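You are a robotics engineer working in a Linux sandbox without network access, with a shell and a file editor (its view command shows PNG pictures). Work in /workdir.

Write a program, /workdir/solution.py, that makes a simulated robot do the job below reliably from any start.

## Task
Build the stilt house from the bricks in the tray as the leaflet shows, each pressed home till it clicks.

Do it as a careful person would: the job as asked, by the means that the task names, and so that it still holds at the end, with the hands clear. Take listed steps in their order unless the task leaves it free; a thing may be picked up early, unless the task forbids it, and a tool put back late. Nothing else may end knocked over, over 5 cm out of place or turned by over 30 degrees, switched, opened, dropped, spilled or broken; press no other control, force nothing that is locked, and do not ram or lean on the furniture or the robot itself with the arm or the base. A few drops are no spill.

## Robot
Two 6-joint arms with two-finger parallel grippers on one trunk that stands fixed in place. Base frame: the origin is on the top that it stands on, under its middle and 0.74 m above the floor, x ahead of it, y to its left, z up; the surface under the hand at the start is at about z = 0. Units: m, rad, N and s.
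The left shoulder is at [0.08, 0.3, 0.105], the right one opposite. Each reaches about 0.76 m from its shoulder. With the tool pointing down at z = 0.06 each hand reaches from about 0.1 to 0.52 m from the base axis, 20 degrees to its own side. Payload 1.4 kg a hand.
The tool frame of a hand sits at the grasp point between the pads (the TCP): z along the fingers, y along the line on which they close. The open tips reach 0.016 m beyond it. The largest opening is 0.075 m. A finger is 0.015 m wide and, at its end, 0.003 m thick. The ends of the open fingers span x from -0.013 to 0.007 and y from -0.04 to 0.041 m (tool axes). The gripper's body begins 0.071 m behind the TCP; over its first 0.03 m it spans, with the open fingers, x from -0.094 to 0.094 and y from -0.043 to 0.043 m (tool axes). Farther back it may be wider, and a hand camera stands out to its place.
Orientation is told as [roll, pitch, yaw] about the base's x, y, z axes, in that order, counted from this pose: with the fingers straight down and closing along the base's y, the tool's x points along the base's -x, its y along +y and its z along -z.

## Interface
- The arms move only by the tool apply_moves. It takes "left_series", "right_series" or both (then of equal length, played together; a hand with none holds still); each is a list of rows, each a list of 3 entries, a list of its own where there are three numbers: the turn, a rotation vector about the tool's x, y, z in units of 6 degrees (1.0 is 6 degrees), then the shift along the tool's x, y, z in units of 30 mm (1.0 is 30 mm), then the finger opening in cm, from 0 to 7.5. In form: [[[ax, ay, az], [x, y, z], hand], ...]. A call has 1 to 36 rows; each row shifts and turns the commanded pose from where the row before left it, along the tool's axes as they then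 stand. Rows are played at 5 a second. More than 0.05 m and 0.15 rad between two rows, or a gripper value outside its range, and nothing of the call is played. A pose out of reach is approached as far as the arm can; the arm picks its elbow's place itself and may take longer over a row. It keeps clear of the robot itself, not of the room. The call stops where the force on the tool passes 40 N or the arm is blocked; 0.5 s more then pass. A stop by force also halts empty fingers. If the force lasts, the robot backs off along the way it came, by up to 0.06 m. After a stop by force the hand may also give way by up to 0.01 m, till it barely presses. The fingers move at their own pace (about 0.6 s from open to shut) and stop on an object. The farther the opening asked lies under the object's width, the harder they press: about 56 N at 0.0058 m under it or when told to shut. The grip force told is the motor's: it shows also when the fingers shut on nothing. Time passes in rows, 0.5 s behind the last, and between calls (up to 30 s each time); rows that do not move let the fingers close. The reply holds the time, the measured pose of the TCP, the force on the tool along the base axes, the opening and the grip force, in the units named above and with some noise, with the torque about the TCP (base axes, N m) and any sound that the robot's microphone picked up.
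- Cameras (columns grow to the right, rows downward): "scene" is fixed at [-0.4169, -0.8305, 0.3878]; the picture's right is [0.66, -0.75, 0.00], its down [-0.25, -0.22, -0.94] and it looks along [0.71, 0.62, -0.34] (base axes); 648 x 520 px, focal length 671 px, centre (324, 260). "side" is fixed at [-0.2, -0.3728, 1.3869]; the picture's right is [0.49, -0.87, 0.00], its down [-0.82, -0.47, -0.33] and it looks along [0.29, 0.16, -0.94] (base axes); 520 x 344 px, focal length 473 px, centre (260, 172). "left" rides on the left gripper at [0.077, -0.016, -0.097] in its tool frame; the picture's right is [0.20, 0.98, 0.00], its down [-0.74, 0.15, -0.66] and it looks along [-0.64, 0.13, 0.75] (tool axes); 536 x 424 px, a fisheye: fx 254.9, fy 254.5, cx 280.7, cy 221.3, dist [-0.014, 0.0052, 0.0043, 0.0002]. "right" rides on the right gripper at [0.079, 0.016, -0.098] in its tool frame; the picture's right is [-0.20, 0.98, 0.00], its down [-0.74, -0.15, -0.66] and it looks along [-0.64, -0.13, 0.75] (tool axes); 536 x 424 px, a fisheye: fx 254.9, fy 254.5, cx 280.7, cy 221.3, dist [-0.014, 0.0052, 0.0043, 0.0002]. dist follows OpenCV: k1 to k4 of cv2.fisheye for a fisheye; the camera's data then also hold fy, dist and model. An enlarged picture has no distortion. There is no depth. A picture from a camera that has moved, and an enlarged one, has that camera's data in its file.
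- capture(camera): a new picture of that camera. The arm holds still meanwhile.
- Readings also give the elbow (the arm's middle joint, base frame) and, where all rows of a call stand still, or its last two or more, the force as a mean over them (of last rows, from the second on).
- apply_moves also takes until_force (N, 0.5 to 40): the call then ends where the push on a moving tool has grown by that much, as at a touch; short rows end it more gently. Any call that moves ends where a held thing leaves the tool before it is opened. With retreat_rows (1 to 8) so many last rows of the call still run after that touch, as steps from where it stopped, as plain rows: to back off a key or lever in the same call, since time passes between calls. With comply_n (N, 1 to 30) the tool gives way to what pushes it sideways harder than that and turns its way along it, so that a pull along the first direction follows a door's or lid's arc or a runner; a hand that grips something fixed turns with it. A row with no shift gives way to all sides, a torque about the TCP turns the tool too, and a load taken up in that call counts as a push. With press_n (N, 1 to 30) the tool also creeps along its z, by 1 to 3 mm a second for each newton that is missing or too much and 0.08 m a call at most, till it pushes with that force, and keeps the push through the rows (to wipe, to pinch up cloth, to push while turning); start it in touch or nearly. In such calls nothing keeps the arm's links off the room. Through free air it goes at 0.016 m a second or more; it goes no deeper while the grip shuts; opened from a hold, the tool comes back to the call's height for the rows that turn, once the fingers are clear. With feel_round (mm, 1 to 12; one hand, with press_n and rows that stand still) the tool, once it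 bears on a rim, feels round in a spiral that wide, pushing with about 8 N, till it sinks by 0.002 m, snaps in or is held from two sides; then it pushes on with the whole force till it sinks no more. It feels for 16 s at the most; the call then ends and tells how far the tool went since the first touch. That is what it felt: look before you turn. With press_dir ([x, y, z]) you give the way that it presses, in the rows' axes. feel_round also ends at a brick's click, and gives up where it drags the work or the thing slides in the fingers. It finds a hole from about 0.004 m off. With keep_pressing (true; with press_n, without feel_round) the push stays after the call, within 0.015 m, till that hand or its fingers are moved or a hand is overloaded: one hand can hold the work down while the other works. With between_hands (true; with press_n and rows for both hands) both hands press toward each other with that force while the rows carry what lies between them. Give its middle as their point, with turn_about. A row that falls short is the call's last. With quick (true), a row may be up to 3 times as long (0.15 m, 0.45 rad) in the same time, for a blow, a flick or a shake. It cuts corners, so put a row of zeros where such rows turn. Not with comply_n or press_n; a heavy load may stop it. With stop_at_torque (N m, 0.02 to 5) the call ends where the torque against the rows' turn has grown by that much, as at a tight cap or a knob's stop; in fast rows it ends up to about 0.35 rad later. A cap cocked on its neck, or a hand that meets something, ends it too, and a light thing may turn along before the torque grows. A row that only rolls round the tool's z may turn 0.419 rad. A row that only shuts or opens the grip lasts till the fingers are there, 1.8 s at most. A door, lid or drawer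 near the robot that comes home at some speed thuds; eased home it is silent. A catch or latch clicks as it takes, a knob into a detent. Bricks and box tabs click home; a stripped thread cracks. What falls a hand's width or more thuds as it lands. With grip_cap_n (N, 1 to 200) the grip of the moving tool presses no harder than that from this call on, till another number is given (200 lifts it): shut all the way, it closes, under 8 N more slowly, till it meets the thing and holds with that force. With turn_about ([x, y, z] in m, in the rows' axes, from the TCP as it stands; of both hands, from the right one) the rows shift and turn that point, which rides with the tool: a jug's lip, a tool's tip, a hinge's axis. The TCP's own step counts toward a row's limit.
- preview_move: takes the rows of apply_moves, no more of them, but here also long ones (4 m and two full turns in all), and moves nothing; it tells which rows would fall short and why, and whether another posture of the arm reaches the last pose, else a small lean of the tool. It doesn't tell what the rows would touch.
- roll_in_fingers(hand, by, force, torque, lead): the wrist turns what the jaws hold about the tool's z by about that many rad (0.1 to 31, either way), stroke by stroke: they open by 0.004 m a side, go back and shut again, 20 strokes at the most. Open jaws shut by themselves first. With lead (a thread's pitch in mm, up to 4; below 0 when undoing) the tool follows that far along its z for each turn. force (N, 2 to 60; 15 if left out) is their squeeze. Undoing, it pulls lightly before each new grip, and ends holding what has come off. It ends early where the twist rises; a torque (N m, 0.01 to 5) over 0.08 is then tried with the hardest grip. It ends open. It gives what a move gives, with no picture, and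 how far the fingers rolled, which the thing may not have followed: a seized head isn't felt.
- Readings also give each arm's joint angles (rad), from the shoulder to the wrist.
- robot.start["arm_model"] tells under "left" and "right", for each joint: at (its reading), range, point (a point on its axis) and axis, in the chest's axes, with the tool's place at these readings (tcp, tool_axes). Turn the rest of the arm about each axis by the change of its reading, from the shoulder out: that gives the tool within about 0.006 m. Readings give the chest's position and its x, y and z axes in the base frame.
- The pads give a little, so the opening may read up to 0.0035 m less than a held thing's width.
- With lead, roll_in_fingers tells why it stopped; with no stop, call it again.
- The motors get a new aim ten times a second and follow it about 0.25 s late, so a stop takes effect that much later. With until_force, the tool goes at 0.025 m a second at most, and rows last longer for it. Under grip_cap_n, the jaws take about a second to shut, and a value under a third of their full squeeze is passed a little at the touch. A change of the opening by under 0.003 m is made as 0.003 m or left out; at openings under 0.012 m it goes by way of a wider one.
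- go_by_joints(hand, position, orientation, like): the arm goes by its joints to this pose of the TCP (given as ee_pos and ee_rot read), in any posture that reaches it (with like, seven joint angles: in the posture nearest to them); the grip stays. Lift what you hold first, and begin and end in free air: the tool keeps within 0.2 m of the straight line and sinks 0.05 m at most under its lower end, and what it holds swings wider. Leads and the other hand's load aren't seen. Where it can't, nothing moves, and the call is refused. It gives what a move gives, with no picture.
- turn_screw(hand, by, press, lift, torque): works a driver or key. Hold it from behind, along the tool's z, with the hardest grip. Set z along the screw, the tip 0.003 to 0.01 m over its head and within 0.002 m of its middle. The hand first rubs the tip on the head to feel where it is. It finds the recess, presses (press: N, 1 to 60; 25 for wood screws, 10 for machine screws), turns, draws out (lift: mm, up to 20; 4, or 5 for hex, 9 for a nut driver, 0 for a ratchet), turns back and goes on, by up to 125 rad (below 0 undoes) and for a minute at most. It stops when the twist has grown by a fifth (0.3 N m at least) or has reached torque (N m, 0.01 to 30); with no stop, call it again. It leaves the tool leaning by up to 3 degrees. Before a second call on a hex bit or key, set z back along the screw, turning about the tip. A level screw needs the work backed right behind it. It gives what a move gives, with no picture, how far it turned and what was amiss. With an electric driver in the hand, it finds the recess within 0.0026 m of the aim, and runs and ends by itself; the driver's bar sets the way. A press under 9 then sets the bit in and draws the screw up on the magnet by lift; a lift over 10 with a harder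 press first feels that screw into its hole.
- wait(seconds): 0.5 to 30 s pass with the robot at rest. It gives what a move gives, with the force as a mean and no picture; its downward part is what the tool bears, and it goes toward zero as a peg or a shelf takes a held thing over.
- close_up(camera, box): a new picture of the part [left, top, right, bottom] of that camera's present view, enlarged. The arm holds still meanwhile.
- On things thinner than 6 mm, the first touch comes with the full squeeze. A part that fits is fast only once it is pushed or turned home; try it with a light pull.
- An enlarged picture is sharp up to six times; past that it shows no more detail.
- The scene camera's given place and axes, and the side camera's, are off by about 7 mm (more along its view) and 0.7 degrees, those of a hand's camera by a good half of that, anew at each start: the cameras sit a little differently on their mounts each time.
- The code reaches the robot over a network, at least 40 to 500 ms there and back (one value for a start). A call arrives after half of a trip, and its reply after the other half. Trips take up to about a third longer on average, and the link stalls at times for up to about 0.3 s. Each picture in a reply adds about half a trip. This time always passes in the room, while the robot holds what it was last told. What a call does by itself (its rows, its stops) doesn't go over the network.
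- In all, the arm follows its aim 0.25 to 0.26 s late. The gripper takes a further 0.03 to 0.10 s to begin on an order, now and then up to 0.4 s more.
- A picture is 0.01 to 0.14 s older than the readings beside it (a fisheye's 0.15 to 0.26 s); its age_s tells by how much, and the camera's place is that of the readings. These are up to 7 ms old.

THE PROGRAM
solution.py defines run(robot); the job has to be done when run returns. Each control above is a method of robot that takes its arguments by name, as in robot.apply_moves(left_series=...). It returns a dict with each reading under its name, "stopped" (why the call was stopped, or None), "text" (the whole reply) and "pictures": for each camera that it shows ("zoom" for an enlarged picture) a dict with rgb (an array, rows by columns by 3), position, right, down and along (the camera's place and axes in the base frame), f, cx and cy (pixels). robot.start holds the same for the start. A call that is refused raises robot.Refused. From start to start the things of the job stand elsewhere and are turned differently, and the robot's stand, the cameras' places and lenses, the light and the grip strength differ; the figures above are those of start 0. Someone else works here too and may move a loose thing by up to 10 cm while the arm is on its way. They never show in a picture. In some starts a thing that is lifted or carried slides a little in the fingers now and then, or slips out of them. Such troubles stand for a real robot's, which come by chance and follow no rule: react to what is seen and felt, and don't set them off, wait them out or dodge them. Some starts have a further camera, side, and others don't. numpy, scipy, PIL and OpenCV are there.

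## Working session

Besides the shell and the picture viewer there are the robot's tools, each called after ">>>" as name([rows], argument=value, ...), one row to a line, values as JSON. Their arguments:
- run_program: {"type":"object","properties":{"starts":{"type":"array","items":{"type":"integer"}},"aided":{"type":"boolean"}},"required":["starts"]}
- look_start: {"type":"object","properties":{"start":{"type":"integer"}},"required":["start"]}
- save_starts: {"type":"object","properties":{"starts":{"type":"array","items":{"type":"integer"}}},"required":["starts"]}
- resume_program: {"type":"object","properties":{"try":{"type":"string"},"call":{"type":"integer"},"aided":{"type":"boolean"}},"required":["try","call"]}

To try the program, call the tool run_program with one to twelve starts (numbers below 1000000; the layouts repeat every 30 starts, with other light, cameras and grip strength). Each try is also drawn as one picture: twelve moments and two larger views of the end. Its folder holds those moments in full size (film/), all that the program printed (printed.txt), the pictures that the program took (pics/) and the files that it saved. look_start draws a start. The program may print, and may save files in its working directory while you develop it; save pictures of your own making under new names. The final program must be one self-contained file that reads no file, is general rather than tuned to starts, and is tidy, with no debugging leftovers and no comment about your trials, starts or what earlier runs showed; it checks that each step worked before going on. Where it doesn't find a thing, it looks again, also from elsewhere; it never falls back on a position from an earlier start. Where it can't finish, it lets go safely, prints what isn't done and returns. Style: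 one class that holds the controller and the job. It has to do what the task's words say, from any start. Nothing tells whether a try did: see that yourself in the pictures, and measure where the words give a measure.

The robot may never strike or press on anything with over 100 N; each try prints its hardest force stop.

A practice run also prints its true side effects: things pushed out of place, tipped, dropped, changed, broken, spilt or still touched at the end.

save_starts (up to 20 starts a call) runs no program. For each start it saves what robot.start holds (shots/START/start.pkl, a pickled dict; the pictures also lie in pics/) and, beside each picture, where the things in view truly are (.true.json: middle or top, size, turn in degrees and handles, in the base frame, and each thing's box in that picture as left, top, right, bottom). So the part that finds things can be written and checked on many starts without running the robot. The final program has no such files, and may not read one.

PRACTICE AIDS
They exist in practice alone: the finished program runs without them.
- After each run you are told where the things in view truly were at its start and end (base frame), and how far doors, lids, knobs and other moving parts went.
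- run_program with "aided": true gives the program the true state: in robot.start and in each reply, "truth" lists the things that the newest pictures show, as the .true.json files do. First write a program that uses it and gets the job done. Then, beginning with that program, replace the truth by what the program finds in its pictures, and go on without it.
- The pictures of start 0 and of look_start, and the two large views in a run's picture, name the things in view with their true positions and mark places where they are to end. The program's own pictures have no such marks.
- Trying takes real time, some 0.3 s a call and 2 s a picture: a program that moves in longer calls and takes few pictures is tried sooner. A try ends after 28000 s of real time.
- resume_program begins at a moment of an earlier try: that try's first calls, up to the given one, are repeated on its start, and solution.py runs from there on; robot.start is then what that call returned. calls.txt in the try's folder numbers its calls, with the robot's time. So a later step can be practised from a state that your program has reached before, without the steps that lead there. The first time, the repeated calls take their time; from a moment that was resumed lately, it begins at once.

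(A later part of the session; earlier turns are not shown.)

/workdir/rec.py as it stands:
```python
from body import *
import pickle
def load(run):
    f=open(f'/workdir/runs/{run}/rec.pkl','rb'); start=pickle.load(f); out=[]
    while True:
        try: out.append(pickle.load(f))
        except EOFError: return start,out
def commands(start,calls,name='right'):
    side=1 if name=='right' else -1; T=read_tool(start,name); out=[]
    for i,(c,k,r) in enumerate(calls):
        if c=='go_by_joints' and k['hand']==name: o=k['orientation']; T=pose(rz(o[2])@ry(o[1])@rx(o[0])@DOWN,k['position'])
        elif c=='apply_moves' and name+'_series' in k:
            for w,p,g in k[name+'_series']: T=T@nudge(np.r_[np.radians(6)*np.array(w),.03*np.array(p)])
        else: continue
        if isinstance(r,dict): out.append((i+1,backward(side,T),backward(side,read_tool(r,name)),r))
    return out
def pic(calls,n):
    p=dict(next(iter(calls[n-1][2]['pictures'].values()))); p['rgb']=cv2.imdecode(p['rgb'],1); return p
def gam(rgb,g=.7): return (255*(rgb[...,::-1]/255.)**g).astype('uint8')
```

```bash
cd /workdir && cat geo.py | head -c 29000
```

```text
from contextlib import suppress
from itertools import islice
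from types import SimpleNamespace as NS

import cv2
import numpy as np
from scipy.optimize import least_squares
from scipy.spatial import ConvexHull

# ---------------------------------------------------------------- rigid motions

EYE = np.eye(4)
DOWN = np.diag([-1.0, 1.0, -1.0])


def rx(a):
    c, s = np.cos(a), np.sin(a)
    return np.array([[1, 0, 0], [0, c, -s], [0, s, c]])


def ry(a):
    c, s = np.cos(a), np.sin(a)
    return np.array([[c, 0, s], [0, 1, 0], [-s, 0, c]])


def rz(a):
    c, s = np.cos(a), np.sin(a)
    return np.array([[c, -s, 0], [s, c, 0], [0, 0, 1]])


def rotation(vector):
    return cv2.Rodrigues(np.array(vector, float))[0]


def rotvec(R):
    v = np.array([R[2, 1] - R[1, 2], R[0, 2] - R[2, 0], R[1, 0] - R[0, 1]]) / 2
    s, c = np.linalg.norm(v), (R[0, 0] + R[1, 1] + R[2, 2] - 1) / 2
    if c < -0.99:
        return cv2.Rodrigues(np.ascontiguousarray(R[:3, :3]))[0].ravel()
    return v * np.arctan2(s, c) / s if s > 1e-9 else v


def pose(R=EYE[:3, :3], p=(0, 0, 0)):
    T = np.eye(4)
    T[:3, :3], T[:3, 3] = R, p
    return T


def shift(x=0.0, y=0.0, z=0.0):
    return pose(p=(x, y, z))


def inverse(T):
    return pose(T[:3, :3].T, -T[:3, :3].T @ T[:3, 3])


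def apply(T, points):
    return np.asarray(points) @ T[:3, :3].T + T[:3, 3]


def nudge(x):
    """The pose for a small turn x[:3] and shift x[3:]."""
    return pose(rotation(x[:3]), x[3:])


def gap(A, B):
    """The turn and shift that lead from pose A to pose B, in A's axes."""
    D = inverse(A) @ B
    return np.r_[rotvec(D), D[:3, 3]]


def heading(T):
    return np.arctan2(T[1, 0], T[0, 0])


def levelled(T):
    return pose(rz(heading(T)), T[:3, 3])


def upright(T):
    return T[2, 2] > 0.96


def norm(v):
    return np.linalg.norm(v, axis=-1)


# ---------------------------------------------------------------- shapes

PITCH, BRICK, PLATE, PLAY = 0.016, 0.0192, 0.0064, 0.0002
STUD_HEIGHT, STUD_RADIUS, HOLE_RADIUS = 0.0045, 0.0046, 0.0028
SLOPE_LIP = 0.00675
TRAY, RIM, TRAY_HALF = 0.004, 0.011, np.array([0.132, 0.37])
WINDOW_SIDE, WINDOW_SILL, WINDOW_LINTEL = 0.005, 0.006, 0.006


def planes_of(corners):
    return np.unique(ConvexHull(corners).equations.round(7), axis=0)


def line_points(a, b, step=0.0015):
    a, b = np.array(a, float), np.array(b, float)
    n = max(2, int(norm(b - a) / step))
    return a + (np.arange(n)[:, None] + 0.5) / n * (b - a), np.tile((b - a) / norm(b - a), (n, 1))


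def rests_of(corners, centre, turns):
    """The poses in which a shape can lie on the level z = 0 with its centre over the origin, upright first."""
    rests = []
    for plane in sorted(planes_of(corners), key=lambda p: p[2]):
        axis = np.cross(plane[:3], (0, 0, -1)) + (1e-9, 0, 0)
        T = pose(rotation(axis / norm(axis) * np.arccos(np.clip(-plane[2], -1, 1))))
        T = shift(*-apply(T, centre)[:2], -plane[3]) @ T
        feet = apply(T, corners)
        stable = ConvexHull(feet[feet[:, 2] < 3e-4, :2]).equations[:, 2].max() < -0.13 * apply(T, centre)[2]
        if stable and not any(norm(rz(2 * np.pi * k / turns) @ T[2, :3] - R[2, :3]) < 0.2 for k in range(turns) for R in rests):
            rests.append(T)
    return rests


def make_shape(nx, ny, height, slope=False, window=False):
    """A brick of nx by ny studs about the middle of its underside; a slope falls toward +x.

    edges holds points on its visible edges, each with its tangent and, where one side of the
    edge is known to be the brighter, the way to that side.
    """
    a, b = nx * PITCH / 2 - PLAY, ny * PITCH / 2 - PLAY
    top = [(a, SLOPE_LIP), (PITCH - nx * PITCH / 2, height)] if slope else [(a, height)]
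    profile = [(-a, 0), (a, 0)] + top + [(-a, height)]
    outlines = [profile]
    if window:
        w, lo, hi = a - WINDOW_SIDE, WINDOW_SILL, height - WINDOW_LINTEL
        outlines.append([(-w, lo), (w, lo), (w, hi), (-w, hi)])
    lines = [((x, -b, z), (x, b, z)) for x, z in profile]
    lines += [((x0, y, z0), (x1, y, z1)) for o in outlines for y in (-b, b)
              for (x0, z0), (x1, z1) in zip(o, o[1:] + o[:1])]
    edges = [np.c_[p, t, 0 * p] for p, t in (line_points(*line) for line in lines)]
    studs = PITCH * np.array([(i - (nx - 1) / 2, j - (ny - 1) / 2)
                              for i in range(1 if slope else nx) for j in range(ny)])
    rim = height + STUD_HEIGHT
    for radius, z, n, side in ((STUD_RADIUS, rim, 14, -1), (HOLE_RADIUS, rim, 12, 1), (STUD_RADIUS, height, 10, 1)):
        t = (np.arange(n) + 0.5) * 2 * np.pi / n
        out, along = np.c_[np.cos(t), np.sin(t), 0 * t], np.c_[-np.sin(t), np.cos(t), 0 * t]
        edges += [np.c_[out * radius + (x, y, z), along, side * out] for x, y in studs]
    corners = np.array([(x, y, z) for x, z in profile for y in (-b, b)])
    turns = 1 if slope else 4 if nx == ny else 2
    tops = [(x + i * STUD_RADIUS, y + j * STUD_RADIUS, rim) for x, y in studs for i, j in ((1, 0), (-1, 0), (0, 1), (0, -1))]
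    hull = np.vstack([corners, tops])
    hull, centre = hull[ConvexHull(hull).vertices], np.array([0, 0, height / 2])
    return NS(edges=np.vstack(edges), corners=hull, planes=planes_of(corners), studs=studs, half=np.array([a, b]),
              height=height, centre=centre, rests=rests_of(hull, centre, turns), turns=turns, slope=slope, window=window)


SHAPES = {
    "green": make_shape(8, 8, PLATE),
    "brown": make_shape(2, 2, BRICK),
    "beige": make_shape(6, 3, PLATE),
    "white": make_shape(4, 1, 2 * BRICK, window=True),
    "yellow": make_shape(4, 1, 2 * BRICK, window=True),
    "red": make_shape(3, 4, BRICK, slope=True),
    "black": make_shape(4, 2, PLATE),
    "grey": make_shape(2, 2, BRICK, slope=True),
    "blue": make_shape(2, 2, BRICK),
}
# Lightness, redness and yellowness of the kinds against what they lie on, then that itself; and their spreads.
COLOURS = np.array([(-1.28, -1.0, 0.04), (-1.29, 0.38, 0.37), (-0.29, 0.06, 0.27), (-0.05, -0.06, -0.16),
                    (-0.55, 0.35, 1.39), (-0.84, 1.47, 0.8), (-1.55, -0.1, -0.33), (-0.52, -0.06, -0.22),
                    (-1.02, -0.55, -1.43), (0, 0, 0)], np.float32)
COLOUR_SPREADS = np.array([(0.4, 0.3, 0.15), (0.3, 0.13, 0.24), (0.3, 0.06, 0.09), (0.22, 0.05, 0.07),
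                           (0.35, 0.12, 0.35), (0.35, 0.35, 0.25), (0.27, 0.07, 0.12), (0.22, 0.05, 0.07),
                           (0.35, 0.2, 0.35), (0.35, 0.05, 0.06)], np.float32)

# The outline of the finger on the tool's +y side as the hand camera sees it; y counts from its pad.
FINGER_OUTLINE = 1e-3 * np.array([(6.7, 21.6, -45), (6.6, 7.7, -11.2), (6.7, 2.9, 16), (6.7, 0, 16),
                                  (-5.9, 0, 16), (-32.6, 0.9, -15)])
# Cuts through that finger: z, its front and back along x, its thickness.
FINGER_CUTS = 1e-3 * np.array([(16, 6.7, -5.9, 2.9), (-11.2, 6.7, -29.5, 7.7), (-33, 6.7, -52, 16.6),
                               (-46, 6.7, -94, 22), (-62, 6.7, -94, 23)])
TIP = 0.016


def solid(corners):
    return NS(corners=np.array(corners), planes=planes_of(corners), studs=())


def box(xs, ys, zs):
    return solid([(x, y, z) for x in xs for y in ys for z in zs])


def drum(x, y, radius, zs):
    return solid([(x + radius * np.cos(a), y + radius * np.sin(a), z) for a in np.arange(10) * np.pi / 5 for z in zs])


# The robot's pole and the feet of its arms.
ROBOT = [(shape, EYE) for shape in [drum(0, 0, 0.056, (0, 0.045)), drum(0, 0, 0.044, (0, 0.11)), drum(-0.02, 0, 0.04, (0, 0.3))]
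         + [drum(0.06, y, 0.052, (0, 0.15)) for y in (-0.3, 0.3)]
         + [box((0.022, 0.098), (y - 0.102, y + 0.102), (0, 0.003)) for y in (-0.3, 0.3)]]
# In the tray's frame: its rim, and the leaflet's stand, which leans back behind it.
RIMS = ([box(side * TRAY_HALF[0] + np.array([-0.004, 0.004]), TRAY_HALF[1] * np.array([-1, 1]), (0, RIM)) for side in (1, -1)]
        + [box(TRAY_HALF[0] * np.array([-1, 1]), side * TRAY_HALF[1] + np.array([-0.004, 0.004]), (0, RIM)) for side in (1, -1)])
LEAFLET = solid([(x, y, z) for x, z in ((0.145, 0), (0.285, 0.275), (0.33, 0)) for y in (-0.21, 0.24)])


def lowest(shape, T):
    return apply(T, shape.corners)[:, 2].min()


def alike(shape, T):
    """The poses of a shape that can't be told from T."""
    return [T @ pose(rz(2 * np.pi * k / shape.turns)) for k in range(shape.turns)]


def settled(shape, T):
    """The pose in which a shape comes to rest when it is let go at T."""
    rest = max((R for rest in shape.rests for R in alike(shape, rest)), key=lambda R: R[2, :3] @ T[2, :3])
    return pose(rz(heading(T @ inverse(rest))), (*apply(T, shape.centre)[:2], lowest(shape, T))) @ rest


def finger_edges(width):
    edges = []
    for side in (1, -1):
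        outline = (FINGER_OUTLINE + (0, width / 2, 0)) * (1, side, 1)
        outward = [(0, side, 0), (0, side, 0), (1, 0, 1), (0, -side, 0), (0, -side, 0)]
        for a, b, out in zip(outline, outline[1:], outward):
            p, t = line_points(a, b, 0.001)
            edges.append(np.c_[p, t, np.tile(out, (len(p), 1))])
    return np.vstack(edges)


def finger_solids(width, grow=0.001):
    """Convex pieces that hold the fingers and the gripper's body, in the tool frame."""
    pieces = [[(x, y, z) for x in (0.008, -0.096) for y in (-0.045, 0.045) for z in (-0.056, -0.2)]]
    for side in (1, -1):
        for pair in zip(FINGER_CUTS, FINGER_CUTS[1:]):
            pieces.append([(x, side * (width / 2 + y), z + grow) for z, front, back, thick in pair
                           for x in (front + grow, back - grow) for y in (-grow, thick + grow)])
    return [solid(corners) for corners in pieces]


def hand_points(side):
    """Points that stand for a hand: x, y, z in the tool frame, a radius, and the finger (1, -1 or 0) that carries each."""
    points = []
    for z in np.r_[np.arange(0.016, -0.015, -0.003), np.arange(-0.02, -0.063, -0.007)]:
        front, back, thick = (np.interp(-z, -FINGER_CUTS[:, 0], column) for column in FINGER_CUTS.T[1:])
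        xs = np.linspace(back, front, int((front - back) / (0.003 + 0.15 * (TIP - z))) + 2)
        points += [(x, finger * y, z, 0.04 * max(0, -z), finger) for x in xs for y in (0, thick) for finger in (1, -1)]
    points += [(x, y, -0.062, 0.01, 0) for x in np.linspace(-0.088, 0, 6) for y in np.linspace(-0.04, 0.04, 6)]
    points += [(x, y, -0.08, 0.016, 0) for x in (-0.08, -0.044, -0.008) for y in (-0.03, 0, 0.03)]
    points += [(0.081, 0.016 * side, -0.101, 0.023, 0), (0.05, 0.012 * side, -0.11, 0.012, 0), (0.025, 0.008 * side, -0.118, 0.012, 0)]
    return np.array(points + [(-0.044, 0, z, 0.045, 0) for z in (-0.115, -0.145, -0.175)])


def outline_points(shape):
    """Points with no radius on a shape's edges."""
    return np.pad(np.vstack([shape.corners, shape.edges[~shape.edges[:, 6:].any(1), :3][::4]]), ((0, 0), (0, 1)))


def moved_balls(T, balls):
    return np.c_[apply(T, balls[:, :3]), balls[:, 3]]


def clearance(balls, solids, enough=0.02):
    """How far balls (x, y, z, radius) stay from (shape, pose) solids, up to what is enough."""
    radii = balls[:, 3:]
    low, high, least = (balls[:, :3] - radii).min(0), (balls[:, :3] + radii).max(0), enough
    for shape, T in solids:
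        corners = apply(T, shape.corners)
        start, end = corners.min(0) - least, corners.max(0) + least
        if least < -0.001 or (start > high).any() or (end < low).any():
            continue
        near = balls[((balls[:, :3] + radii > start) & (balls[:, :3] - radii < end)).all(1)]
        if len(near):
            local = (near[:, :3] - T[:3, 3]) @ T[:3, :3]
            away = (local @ shape.planes[:, :3].T + shape.planes[:, 3]).max(1)
            if len(shape.studs):
                first, last = shape.studs[0], shape.studs[-1]
                stud = np.clip(first + np.round((local[:, :2] - first) / PITCH) * PITCH, first, last)
                above = np.abs(local[:, 2] - shape.height) - STUD_HEIGHT
                away = np.minimum(away, np.maximum(norm(local[:, :2] - stud) - STUD_RADIUS, above))
            least = min(least, (away - near[:, 3]).min())
    return least


def hidden(shape, T, points):
    """Which points a shape at T hides from an eye at the origin."""
    back = inverse(T)
    local, eye = apply(back, points), back[:3, 3]
    planes = shape.planes
    at_eye, at_point = planes[:, :3] @ eye + planes[:, 3] + 5e-5, local @ planes[:, :3].T + planes[:, 3] + 5e-5
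    out = ~((at_eye >= 0) & (at_point >= 0)).any(1)
    at_point = at_point[out]
    t = at_eye / (at_eye - at_point + 1e-12)
    out[out] = (np.where((at_eye > 0) & (at_point < 0), t, 0).max(1)
                < np.where((at_eye < 0) & (at_point > 0), t, 1).min(1))
    if len(shape.studs):
        ray = local - eye
        t = (np.array([shape.height, shape.height + STUD_HEIGHT - 5e-5]) - eye[2]) / (ray[:, 2:] + 1e-12)
        lo, hi = np.clip(t.min(1), 0, 1), np.clip(t.max(1), 0, 1)
        start, run = eye[:2] + lo[:, None] * ray[:, :2], (hi - lo)[:, None] * ray[:, :2]
        i = np.flatnonzero((hi > lo) & ~out & (np.abs(start) < shape.half + 0.01).all(1))
        to_stud, run = shape.studs[None] - start[i, None], run[i, None]
        s = np.clip((to_stud * run).sum(2) / ((run ** 2).sum(2) + 1e-14), 0, 1)
        out[i] = (norm(to_stud - s[..., None] * run) < STUD_RADIUS - 5e-5).any(1)
    return out


def moved_edges(T, edges):
    R = T[:3, :3].T
    return np.c_[apply(T, edges[:, :3]), edges[:, 3:6] @ R, edges[:, 6:] @ R]


# ---------------------------------------------------------------- pictures

def project(picture, points):
    """Pixels of points given in the camera's frame."""
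    x, y, z = np.moveaxis(np.asarray(points), -1, 0)
    if "dist" in picture:
        r = np.hypot(x, y) + 1e-12
        t = np.arctan2(r, z)
        scale = t * (1 + sum(k * t ** (2 * i + 2) for i, k in enumerate(picture["dist"]))) / r
    else:
        scale = 1 / np.maximum(z, 1e-6)
    return np.stack([picture["cx"] - 0.5 + picture["f"] * x * scale,
                     picture["cy"] - 0.5 + picture.get("fy", picture["f"]) * y * scale], -1)


def sample(image, pixels):
    pixels = pixels.astype(np.float32)
    return cv2.remap(image, pixels[..., 0], pixels[..., 1], cv2.INTER_LINEAR, borderMode=cv2.BORDER_REPLICATE)


def make_patch(view, centre, radius, scale):
    """The part of a view round a point, as if seen head-on at so many pixels a metre."""
    aim = apply(inverse(view.camera), centre)
    ahead = aim / norm(aim)
    right = np.cross((0, 1, 0), ahead)
    right /= norm(right)
    R = np.c_[right, np.cross(ahead, right), ahead]
    half, f = int(radius * scale), scale * norm(aim)
    grid = (np.arange(2 * half) + 0.5 - half) / f
    pixels = project(view.picture, np.stack(np.broadcast_arrays(grid[None], grid[:, None], 1.0), -1) @ R.T)
    source = view.picture["rgb"].astype(np.float32)
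    shrink = norm(pixels[half, half + 1] - pixels[half, half])
    source = cv2.GaussianBlur(source, (0, 0), max(0.6, 0.8 * shrink))
    valid = ((pixels > 1) & (pixels < np.array(source.shape[1::-1]) - 2)).all(-1)
    rgb = sample(source, pixels)
    valid = cv2.erode(valid.astype(np.uint8), np.ones((7, 7), np.uint8), borderValue=0)
    return NS(camera=view.camera @ pose(R), lens=dict(f=f, cx=half, cy=half), rgb=rgb, tones=tones_of(rgb), valid=valid,
              scale=scale, cache={})


def seen_edges(patch, edges, T, solids):
    """Those edge points of a model at T that lie in the patch and that no (shape, pose) hides."""
    back = inverse(patch.camera)
    points = apply(back @ T, edges[:, :3])
    pixels = np.clip(project(patch.lens, points), 0, len(patch.valid) - 1).astype(int)
    keep = np.flatnonzero((patch.valid[pixels[:, 1], pixels[:, 0]] > 0) & (points[:, 2] > 0.02))
    for shape, place in solids:
        keep = keep[~hidden(shape, back @ place, points[keep])]
    return edges[keep]


def edge_pixels(patch, edges, T):
    """Pixels of edge points, their normals (toward the brighter side) and whether that side is known."""
    e = moved_edges(inverse(patch.camera) @ T, edges)
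    pixels = project(patch.lens, e[:, :3])
    along = project(patch.lens, e[:, :3] + 1e-4 * e[:, 3:6]) - pixels
    normals = along[:, ::-1] * (-1, 1) / (norm(along)[:, None] + 1e-12)
    side = ((project(patch.lens, e[:, :3] + 1e-4 * e[:, 6:]) - pixels) * normals).sum(1)
    return pixels, normals * np.where(side < 0, -1, 1)[:, None], edges[:, 6:].any(1)


def saturate(contrast):
    return contrast / (contrast + 0.12)


def find_edges(patch, pixels, normals, signed, reach):
    """Offset and strength of the likeliest edge along each normal."""
    steps = np.arange(-reach - 2, reach + 3)
    line = pixels[:, None] + steps[:, None] * normals[:, None]
    across = normals[:, None, ::-1] * (1, -1)
    profile = sum(sample(patch.tones, line + k * across) for k in (-1.5, 0, 1.5)) / 3
    slope = profile[:, 2:] - profile[:, :-2]
    strength = np.where(signed[:, None], np.maximum(slope[..., 0], -0.25 * slope[..., 0]), norm(slope))
    inner = strength[:, 1:-1]
    score = ((inner >= strength[:, :-2]) & (inner > strength[:, 2:])) * saturate(inner)
    score = score * np.exp(-0.5 * (steps[2:-2] / (0.6 * reach)) ** 2)
    i, j = np.arange(len(pixels)), score.argmax(1)
    a, b, c = strength[i, j], strength[i, j + 1], strength[i, j + 2]
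    found = score[i, j] > 0
    return (steps[j + 2] + 0.5 * (a - c) / np.minimum(a - 2 * b + c, -1e-6)) * found, b * found


def refine(sights, T, prior, spread, reaches=(5, 4, 3, 2, 2)):
    """Fit a model's pose to the edges in one or more (patch, edge points).

    spread tells how far the pose may lie from prior: three turns and three shifts, in its axes.
    """
    stiffness = 4 / np.square(spread)
    for reach in reaches:
        matches = []
        for patch, edges in sights:
            pixels, normals, signed = edge_pixels(patch, edges, T)
            offsets, strength = find_edges(patch, pixels, normals, signed, reach)
            matches.append((normals, (pixels * normals).sum(1) + offsets, saturate(strength) * (strength > 0.02)))
        for _ in range(3):
            A, b, merits = np.zeros((6, 6)), stiffness * gap(T, prior), []
            for (patch, edges), (normals, wanted, trust) in zip(sights, matches):
                to_camera = inverse(patch.camera) @ T
                points = apply(to_camera, edges[:, :3])
                miss = wanted - (project(patch.lens, points) * normals).sum(1)
                pull = np.c_[normals, -(normals * points[:, :2]).sum(1) / points[:, 2]]
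                pull = patch.lens["f"] / points[:, 2:] * pull @ to_camera[:3, :3]
                J = np.c_[np.cross(edges[:, :3], pull), pull]
                weighted = J.T * trust / (1 + (miss / (0.3 * reach)) ** 2)
                A, b = A + weighted @ J, b + weighted @ miss
                merits.append(trust * np.exp(-0.5 * (miss / 0.8) ** 2))
            T = T @ nudge(np.linalg.solve(A + np.diag(stiffness), b))
    merits = np.concatenate(merits)
    return NS(T=T, score=merits.mean(), merits=merits, information=A / 4, count=len(merits))


def responses(patch, margin):
    """Half-size maps of how well an edge fits each pixel: 16 signed directions, then 8 unsigned."""
    if margin not in patch.cache:
        small = cv2.resize(patch.tones, None, fx=0.5, fy=0.5, interpolation=cv2.INTER_AREA)
        gx, gy = cv2.Sobel(small, -1, 1, 0) / 4, cv2.Sobel(small, -1, 0, 1) / 4
        grey, full = np.hypot(gx[..., 0], gy[..., 0]) + 1e-4, np.sqrt((gx ** 2 + gy ** 2).sum(2)) + 1e-4
        angles = np.arange(16) * np.pi / 8
        maps = [np.maximum((gx[..., 0] * np.cos(a) + gy[..., 0] * np.sin(a)) / grey, 0) ** 3 * saturate(grey)
                for a in angles]
        maps += [(norm(gx * np.cos(a) + gy * np.sin(a)) / full) ** 4 * saturate(full) for a in angles[:8]]
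        valid = patch.valid[::2, ::2]
        maps = [cv2.GaussianBlur(m, (0, 0), 0.8) - 0.8 * cv2.GaussianBlur(m, (0, 0), 5) for m in maps]
        patch.cache[margin] = np.array([np.pad(m * valid, margin) for m in maps], np.float32)
    return patch.cache[margin]


def slide(patch, edges, T, reach):
    """Shift a model across the patch to where its edges fit best: the score and the pose."""
    margin = int(reach * patch.scale / 2)
    maps = responses(patch, margin)
    edges = edges[::max(1, len(edges) // 400)]
    pixels, normals, signed = edge_pixels(patch, edges, T)
    bins = np.round(np.arctan2(normals[:, 1], normals[:, 0]) * 8 / np.pi).astype(int)
    bins = np.where(signed, bins % 16, 16 + bins % 8)
    cells = np.clip(np.round(pixels / 2 - 0.25), 0, len(patch.valid) // 2 - 1).astype(int)
    total = np.zeros((2 * margin + 1,) * 2, np.float32)
    for k, (x, y) in zip(bins, cells):
        total += maps[k, y:y + 2 * margin + 1, x:x + 2 * margin + 1]
    row, column = np.unravel_index(total.argmax(), total.shape)
    depth = apply(inverse(patch.camera) @ T, edges[:, :3].mean(0))[2]
    step = patch.camera[:3, :2] @ (np.array([column, row]) - margin) * 2 * depth / patch.lens["f"]
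    return total.max() / len(edges), shift(*step) @ T


def tones_of(rgb):
    """Lightness, redness and yellowness, on a log scale."""
    r, g, b = np.moveaxis(np.log(rgb + 20.0), -1, 0)
    return np.stack([np.log(rgb.mean(-1) + 20), 1.2 * (r - g), 0.7 * (r + g) - 1.4 * b], -1).astype(np.float32)


def cover(view, solids):
    """The pixels of a view that these (shape, pose) fill."""
    mask = np.zeros(view.picture["rgb"].shape[:2], np.uint8)
    for shape, T in solids:
        corners = apply(inverse(view.camera) @ T, shape.corners)
        corners = corners[corners[:, 2] > 0]
        if len(corners) > 2:
            pixels = np.clip(project(view.picture, corners), -5000, 5000)
            cv2.fillConvexPoly(mask, cv2.convexHull(pixels.round().astype(np.int32)), 1)
    return mask


def usable(view, solids=()):
    """The pixels of a view that show neither the hand, these solids nor the lens's rim."""
    picture = view.picture
    free = 1 - cover(view, view.hand + list(solids))
    free[[0, -1]] = free[:, [0, -1]] = 0
    if "dist" in picture:
        free &= cv2.circle(0 * free, (int(picture["cx"]), int(picture["cy"])), int(picture["f"]), 1, -1)
    return cv2.erode(free, np.ones((7, 7), np.uint8))


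def on_level(view, pixels, z):
    """Where the rays through these pixels meet a level plane."""
    picture = view.picture
    u = (np.reshape(pixels, (-1, 2)) + 0.5 - (picture["cx"], picture["cy"])) / (picture["f"], picture.get("fy", picture["f"]))
    if "dist" in picture:
        u = cv2.fisheye.undistortPoints(u[None], np.eye(3), np.array(picture["dist"], float))[0]
    rays = np.c_[u, np.ones(len(u))] @ view.camera[:3, :3].T
    return view.camera[:3, 3] + rays * (z - view.camera[2, 3]) / np.minimum(rays[:, 2:], -0.05)


def colour_names(view, free):
    """For each pixel the number of the kind whose colour it has."""
    tones = tones_of(cv2.GaussianBlur(view.picture["rgb"], (0, 0), 1.0))
    busy = cv2.GaussianBlur(cv2.cornerMinEigenVal(tones[..., 0].copy(), 7, ksize=3), (0, 0), 2) > 0.03 ** 2
    plain, ground = (free > 0) & ~busy, np.median(tones[free > 0], 0)
    for tolerance in ((1.1, 0.15, 0.3), (0.4, 0.08, 0.1)):
        weight = plain * (np.abs(tones - ground) < tolerance).all(2)
        sums = cv2.resize(np.dstack([tones * weight[..., None], weight]).astype(np.float32), None, fx=0.25, fy=0.25,
                          interpolation=cv2.INTER_AREA)
        sums = cv2.GaussianBlur(sums, (0, 0), 4) + 0.03 * cv2.GaussianBlur(sums, (0, 0), 12)
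        ground = cv2.resize(sums[..., :3] / (sums[..., 3:] + 1e-9), free.shape[::-1])
    costs = [(((tones - ground - colour) / spread) ** 2).sum(2) + np.log(spread).sum()
             for colour, spread in zip(COLOURS, COLOUR_SPREADS)]
    return np.argmin(costs, 0)


def blobs(mask, least):
    """The outlines of a mask's patches of at least so many pixels, the largest first."""
    mask = mask.astype(np.uint8)
    for operation, size in ((cv2.MORPH_OPEN, 3), (cv2.MORPH_CLOSE, 5), (cv2.MORPH_OPEN, 7)):
        mask = cv2.morphologyEx(mask, operation, cv2.getStructuringElement(cv2.MORPH_ELLIPSE, (size, size)))
    outlines = cv2.findContours(mask, cv2.RETR_EXTERNAL, cv2.CHAIN_APPROX_NONE)[0]
    return sorted((o[:, 0] for o in outlines if cv2.contourArea(o) >= least), key=cv2.contourArea, reverse=True)


def greens(view, solids=()):
    tones = tones_of(cv2.GaussianBlur(view.picture["rgb"], (0, 0), 0.8))
    return (tones[..., 1] < -0.2) * (tones[..., 2] > -0.45) * usable(view, solids)


def green_patches(view):
    """Outlines of the green patches that have about the base plate's size, each with a pose for it."""
    found = []
    for outline in blobs(greens(view), 300):
        flat = on_level(view, outline, 0.01)[:, :2].astype(np.float32)
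        middle, size, angle = cv2.minAreaRect(flat)
        misfit = np.abs(np.log(np.array(size) / 0.13 + 1e-6)).sum() + 2 - 2 * cv2.contourArea(flat) / (np.prod(size) + 1e-9)
        if misfit < 1.2:
            found.append((misfit, outline, pose(rz(np.radians(angle)), (*middle, TRAY))))
    return [f[1:] for f in sorted(found, key=lambda f: f[0])]


def fit_outline(view, shape, outline, guess):
    """The pose near a guess at which a shape has this outline in the picture."""
    t = np.arange(48) * np.pi / 24
    ways = np.array([np.cos(t), np.sin(t)])
    size = view.picture["f"] / norm(guess[:3, 3] - view.camera[:3, 3]) * 0.001

    def misses(x):
        pixels = project(view.picture, apply(inverse(view.camera) @ guess @ nudge(x), shape.corners))
        return np.r_[((pixels @ ways).max(0) - (outline @ ways).max(0) - 0.7) / size, x / (0.06, 0.06, 0.1, 0.05, 0.05, 0.02)]

    return guess @ nudge(least_squares(misses, np.zeros(6), loss="cauchy", x_scale=0.01).x)


def find_tray(views, inside):
    """The pose of the tray round a point, with x toward its far side."""
    cell, count = 0.002, 340
    steps = cell * np.arange(-count, count + 1)
    grid = np.stack(np.broadcast_arrays(inside[0] + steps, inside[1] + steps[:, None], RIM), -1)
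    total, weights = 0, 0.05
    for view in views:
        points = apply(inverse(view.camera), grid)
        pixels, steep = project(view.picture, points), view.camera[2, 3] / norm(points)
        light = cv2.GaussianBlur(sample(tones_of(view.picture["rgb"])[..., 0], pixels), (0, 0), 1)
        weight = cv2.erode(sample(usable(view), pixels), np.ones((5, 5))) * (steep > 0.3) * steep ** 2
        total += weight * np.minimum(cv2.morphologyEx(light, cv2.MORPH_TOPHAT, np.ones((6, 6))), 0.12)
        weights += weight
    ridges, (a, b) = (total / weights).astype(np.float32), np.round(TRAY_HALF / cell).astype(int)

    def best_at(degrees):
        turned = cv2.warpAffine(ridges, cv2.getRotationMatrix2D((count, count), degrees, 1), ridges.shape)
        sides = []
        for axis, run, away in ((1, (1, 2 * b), a), (0, (2 * a, 1), b)):
            line = cv2.blur(turned, run)
            line = np.clip(line - np.maximum(np.roll(line, 4, axis), np.roll(line, -4, axis)), 0, 0.05)
            line = cv2.GaussianBlur(line, (0, 0), 1.5) + 0.003
            sides += [np.roll(line, k, axis)[count - b:count + b, count - a:count + a] for k in (away, -away)]
        _, score, _, at = cv2.minMaxLoc(np.prod(sides, 0))
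        return score, degrees, cell * (at[0] - a), cell * (at[1] - b)

    rough = max(map(best_at, np.arange(-75, 75, 1.0)))[1]
    _, degrees, x, y = max(map(best_at, rough + np.arange(-0.8, 0.9, 0.2)))
    return pose(rz(np.radians(degrees)), (*inside[:2], 0)) @ shift(x, y)
```

```bash
cd /workdir && cat devrun.py devlog.py dev.py ms.sh clicks.py; python3 clicks.py 019
```

```text
import sys; sys.path.insert(0,'/workdir')
import os; os.environ['OMP_NUM_THREADS']=os.environ['OPENBLAS_NUM_THREADS']='1'
from job import *; import dev, devlog, traceback
cv2.setNumThreads(1)
RESUME=None
def run(robot):
    r=dev.Rec(robot); devlog.H.update(file=dev.LOG,robot=r,draw=dev.overlay)
    try:
        if RESUME:
            c=Builder.__new__(Builder); c.robot=r; devlog.restore(c,'/workdir/runs/%s/state_%d.pkl'%RESUME).go_on()
        else: Builder(r).build()
    except BaseException: log(traceback.format_exc())
    log('END')
"""development-only logging; build.py drops every line that holds log( or overlay("""
import time, pickle
H = dict(file=None, robot=None, draw=None)
def log(*a):
    if H['file']:
        r = H['robot']
        if a[0] == 'STEP':
            pickle.dump({k: v for k, v in a[2].__dict__.items() if k != 'robot'}, open('state_%d.pkl' % r.n, 'wb')); a = a[:2]
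        print('%4d %4.0f %3.0f' % (r.n, r.clock, time.process_time()), *a, file=H['file'], flush=True)
def overlay(name, *fits):
    if H['draw']: H['draw']('%04d_%s' % (H['robot'].n, name), *fits)
def restore(c, path):
    import geo
    c.__dict__.update(pickle.load(open(path, 'rb')))
    c.__dict__.setdefault('sounds', []); c.__dict__.setdefault('doubt', 0)
    c.__dict__.setdefault('random', geo.np.random.default_rng(0))
    for a in c.arms: a.__dict__.setdefault('skid', geo.np.zeros(6))
    same = lambda s: next(t for t in geo.SHAPES.values() if t.edges.shape == s.edges.shape and (t.edges == s.edges).all())
    c.built = [(same(s), T) for s, T in c.built]
    for p in c.parts: p.shape = geo.SHAPES[p.kind]
    return c
"""development-only helpers: logging, recording, overlays"""
import time,pickle,os,traceback
from dbg import *
np.set_printoptions(precision=2,suppress=True,linewidth=220)
LOG=open('log.txt','w')
def log(*a): print(*a,file=LOG,flush=True)
class Rec:
    def __init__(s,robot):
        s._r=robot; s.start=robot.start; s.Refused=robot.Refused; s.n=0; s.f=open('rec.pkl','wb'); s.truth={}; s.clock=0
        pickle.dump(robot.start,s.f)
    def __getattr__(s,name):
        def f(**k):
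            s.n+=1
            try: r=getattr(s._r,name)(**k)
            except s.Refused as e:
                log('REFUSED',name,e); pickle.dump((name,k,str(e)),s.f); raise
            c=dict(r)
            if 'pictures' in r: c['pictures']={a:dict(p,rgb=cv2.imencode('.png',p['rgb'])[1]) for a,p in r['pictures'].items()}
            pickle.dump((name,k,c),s.f); s.f.flush(); s.last=r; s.clock=r.get('clock',s.clock)
            return r
        return f
def overlay(name,*fits):
    ims=[cv2.resize(dots(show(f.patch,2),f.patch,f.edges,f.T,merits=f.merits),(500,500),interpolation=cv2.INTER_AREA) for f in fits if f.count]
    if ims: cv2.imwrite(name+'.jpg',np.hstack(ims))
#!/bin/bash
# ms.sh run a b : compact measure/push log
python3 - $1 $2 $3 <<'P'
import sys,re,os
for l in open(f'/workdir/runs/{sys.argv[1]}/log.txt'):
    w=l.split()
    if not w or not w[0].isdigit() or not int(sys.argv[2])<=int(w[0])<=int(sys.argv[3]): continue
    l=' '.join(w[3:])
    if re.search(os.environ.get('X','blob|sight|push 0 |^parts|STEP|^width'),l): continue
    G=[[float(x) for x in re.findall(r'-?[\d.]+',g)] for g in re.findall(r'\[([-\d., ]+)\]',l)]
    f=lambda v,k:' '.join(('%.0f' if i<k else '%.1f')%x for i,x in enumerate(v))
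    if w[3]=='measure': l='m %s %s off %s | slid %s'%(w[4][1:],w[5][1:],f(G[0],3),f(G[1],1))+(' | h '+f(G[2],1) if os.environ.get('H') else '')
    elif w[3]=='push': l='push %s %s F%.0f | %s'%(w[4],w[5] if w[5]!='None' else '',G[0][2],f(G[2],3))
    elif w[3] in('locate','at','house','held','inspect'): l=' '.join(w[3:5])+' '+f(G[0],3)
    print(w[0],l.replace(' None','').replace('array','')[:140])
P
import sys,re,glob
for d in sorted(sum((glob.glob(f'/workdir/runs/{a}*') for a in sys.argv[1:]),[])):
    out=[];pecks=0;f=None;kind=None;z=None;tips=''
    for l in open(d+'/log.txt'):
        w=l.split()
        if len(w)<4: continue
        if w[3]=='PLAN': pecks=0; f=None; tips=''; last=None
        if w[3]=='measure':
            if last!='push': pecks+=1
            z=float(re.findall(r'-?[\d.]+',l.split('off')[1])[5])
        if w[3]=='push' and 'click' in l and f is None: f='%s@%.1f'%(w[4],z)+tips
        if w[3]=='inspect': tips='T'
        if w[3]=='SET': out.append('%s%d:%s%s'%(w[4][:3],pecks-2,f,'' if "['click']" in l else '!'))
        if w[3]=='TROUBLE' and 'go in' in l: out.append('X')
        last=w[3]
    print(d[-3:],' '.join(out))
106 bro2:33@-0.7 X bro5:12@4.3 bro5:12@2.7 X X X bro13:24@0.0 bei5:29@0.0 bei7:24@-0.1 whi2:12@2.2 whi5:29@0.4 yel3:24@0.4 yel5:6@2.6 red3:18@2.8 red3:None! bla4:29@-1.6 X X X gre4:None blu2:29@-2.5
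107 X bro8:12@3.8 X bro13:12@2.6 bro15:6@5.5 bro4:12@-0.4T bei5:24@3.0 bei13:24@0.3 whi7:6@3.8 whi5:12@3.4 yel6:12@2.8
108 bro3:12@2.0 bro4:12@1.9 bro3:12@2.3 bro1:12@2.3 bei2:18@3.0 bei3:18@3.0 whi1:12@3.1 whi1:12@3.1 yel3:12@2.9 yel3:12@2.0 red5:33@-0.7
109 bro3:12@2.8 bro14:6@4.5 bro2:18@-0.1 bro4:12@2.3 bei3:24@2.8 bei3:24@1.8 whi3:18@0.7 whi5:12@3.1 yel4:12@0.8T yel4:12@3.0 red2:29@-0.2T red4:18@3.0 bla11:24@0.9 X X X X
110 bro1:12@2.4 bro1:33@-0.2 bro5:12@3.1 bro2:24@-0.2 bei4:18@3.0 bei1:18@3.1 whi8:12@2.8 whi5:12@3.3 yel4:12@1.6
111 bro2:12@3.2 bro4:12@3.1 bro2:12@0.9 bro8:12@2.5 bei1:18@3.0 bei2:24@2.5 whi4:None! whi6:12@0.7 yel11:12@3.5 yel3:29@-0.1 red8:18@3.4 red1:18@0.7T bla2:18@2.5 X X X X X X X X X X X X X X
112 bro5:12@1.9 bro3:12@2.5 bro3:12@3.2 bro1:12@2.4 bei5:18@3.3 X X X X
113 bro4:12@-0.2 bro15:29@0.1 bro2:12@1.9 bro5:12@3.0 bei1:18@3.4 bei2:24@0.9 whi3:12@0.9
115 bro3:18@0.0 bro3:24@-0.2 bro3:12@2.8 bro3:12@2.6 bei4:18@3.1 bei4:12@0.4T X X X X X X X X X X X X
116 bro6:18@0.7 bro5:0@0.4 bro2:12@2.4 bro1:12@2.1 bei2:24@3.4
117 bro6:12@1.7 bro2:12@1.4 bro4:12@2.8 bro1:18@4.3 bei2:29@0.1
118 bro1:12@2.7 bro5:12@0.3 bro3:29@-0.4 bro10:12@3.7 bei4:24@2.8 bei7:18@2.9 whi3:12@3.4
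```

```bash
cd /workdir && grep -n "STEP\|TROUBLE" runs/019_start111/log.txt | sed -n 1,22p | cut -c1-110; cat sh.py
```

```text
38: 119  149  20 STEP 1
41: 122  157  20 TROUBLE the brown part has gone None None
58: 156  202  25 STEP 2
77: 190  246  27 STEP 3
99: 225  291  29 STEP 4
142: 293  372  33 STEP 5
161: 322  416  36 STEP 6
191: 376  493  40 STEP 7
240: 453  591  44 STEP 8
262: 496  648  46 STEP 9
313: 578  744  51 STEP 10
346: 639  839  55 STEP 11
376: 692  903  59 STEP 12
405: 734  955  61 STEP 13
423: 763  994  63 STEP 14
449: 828 1086  67 TROUBLE the grey part doesn't go in None None
475: 904 1192  77 TROUBLE the grey part doesn't go in None None
502: 982 1306  88 TROUBLE the grey part doesn't go in None None
528:1058 1413  99 TROUBLE the grey part doesn't go in None None
555:1135 1530 111 TROUBLE the grey part doesn't go in None None
581:1211 1643 124 TROUBLE the grey part doesn't go in None None
607:1287 1752 137 TROUBLE the grey part doesn't go in None None
"""sh.py run n1 n2 ... : recorded pictures (numbers) or overlay files (names) side by side -> v/a.jpg"""
from rec import *; import sys,glob
run=sys.argv[1]; start,calls=load(run); ims=[]
for a in sys.argv[2:]:
    if a.isdigit():
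        im=gam(pic(calls,int(a))['rgb'],.65); im=cv2.resize(im,(int(500*im.shape[1]/im.shape[0]),500)); cv2.putText(im,a,(4,20),0,.7,(0,255,255),2)
    else: im=cv2.imread(glob.glob(f'/workdir/runs/{run}/*{a[1:]}_*.jpg')[0])
    ims.append(im)
rows=[[]]
for im in ims:
    if sum(i.shape[1] for i in rows[-1])+im.shape[1]>1650: rows.append([])
    rows[-1].append(im)
rows=[np.hstack(r) for r in rows]; W=max(r.shape[1] for r in rows)
cv2.imwrite('/workdir/v/a.jpg',np.vstack([np.pad(r,((0,0),(0,W-r.shape[1]),(0,0))) for r in rows]))
```

```bash
cd /workdir && H=1 ./ms.sh 019_start111 763 830; ls runs/019_start111/*.jpg | grep -E "07[78]" | head -20; python3 sh.py 019_start111 @0781 @0784 @0790
```

```text
763 inspect 0.44 -1 8 1 -0.2 -0.0 -0.7
763 SET black ['click'] -0.0007069681578710657
763 PLAN grey ('grey', 'right', 'direct', ([ 242.77, -419.61]), np.float64(3.0), 'lean 27')
767 locate 0.58 0 -0 -11 -2.3 -0.4 -0.6
769 locate 0.55 0 -0 -4 -0.1 -0.4 0.0
771 at grip -4 -3 3 -0.8 -0.4 -2.1
773 at grip -1 3 -2 -1.4 0.5 -0.6
777 m .45 .53 off -9 -35 -4 12.8 -2.4 48.7 | slid 38 0.6 -0.1 -1.9 | h 4 2.5 2.2 0.3
780 m .52 .48 off 3 -10 1 0.8 0.5 8.4 | slid 40 0.7 0.0 -2.0 | h -2 -0.3 -1.5 0.1
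783 m .49 .49 off -2 42 -6 0.3 -1.1 5.0 | slid 33 0.8 -0.0 -1.6 | h 1 -0.0 0.1 -0.3
786 m .51 .49 off -2 -37 -10 3.2 -1.4 4.7 | slid 37 0.7 -0.0 -1.9 | h 1 -0.1 0.5 0.3
789 m .48 .48 off -0 -3 -5 0.9 -1.4 5.1 | slid 37 0.6 0.0 -1.9 | h 3 -0.2 0.3 0.1
792 m .52 .49 off -5 -6 -1 0.8 0.3 5.2 | slid 41 0.6 0.0 -2.0 | h -2 -0.1 -0.4 -0.1
795 m .49 .48 off -4 -3 -1 1.0 -2.0 5.3 | slid 48 0.6 0.0 -2.1 | h 1 0.3 0.4 -0.3
798 m .50 .48 off -12 44 -6 -0.1 -3.0 5.3 | slid 18 0.8 0.0 -1.7 | h 2 -0.3 0.3 0.3
801 m .50 .48 off -14 4 -3 0.0 -3.7 4.9 | slid 12 0.8 -0.0 -1.8 | h -1 0.1 0.1 -0.2
804 m .52 .49 off -12 3 -5 -0.0 -2.8 4.8 | slid 15 0.8 -0.0 -1.7 | h 1 -0.1 0.2 0.1
807 m .50 .49 off -15 4 -2 0.1 -3.7 4.8 | slid 14 0.8 -0.0 -1.7 | h 0 0.1 0.1 -0.0
810 m .53 .49 off -7 3 3 0.2 -3.7 4.8 | slid 34 0.9 0.0 -1.8 | h -0 -0.3 0.2 -0.2
813 m .52 .48 off -16 3 -1 0.1 -5.2 4.9 | slid 17 0.9 -0.0 -1.8 | h -1 0.4 -0.4 0.2
816 m .50 .48 off -11 -42 -2 1.2 -3.3 5.0 | slid 39 0.7 0.0 -2.1 | h 0 -0.3 0.4 -0.2
819 m .49 .48 off -19 -22 3 1.7 -6.0 5.4 | slid 52 0.6 0.1 -2.3 | h -0 0.4 -0.1 0.1
822 m .52 .48 off -21 -9 -7 1.1 -4.9 5.4 | slid 51 0.5 -0.0 -2.1 | h 1 -0.1 0.1 -0.0
825 m .53 .49 off -21 -14 1 1.3 -6.4 5.4 | slid 62 0.5 0.0 -2.1 | h -1 0.1 0.1 -0.0
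828 m .51 .48 off -24 59 -2 -0.8 -6.2 5.2 | slid 29 0.4 0.0 -1.1 | h 0 0.1 0.3 0.2
828 TROUBLE the grey part doesn't go in
runs/019_start111/0777_measure.jpg
runs/019_start111/0780_measure.jpg
runs/019_start111/0783_measure.jpg
runs/019_start111/0786_measure.jpg
runs/019_start111/0789_measure.jpg
runs/019_start111/1078_locate.jpgTraceback (most recent call last):
  File "/workdir/sh.py", line 7, in <module>
    else: im=cv2.imread(glob.glob(f'/workdir/runs/{run}/*{a[1:]}_*.jpg')[0])
                        ~~~~~~~~~~~~~~~~~~~~~~~~~~~~~~~~~~~~~~~~~~~~~~~~^^^
IndexError: list index out of range
```

```bash
cd /workdir && python3 sh.py 019_start111 @0777 @0789 @0801 >/dev/null; echo ok
```

```text
ok
```

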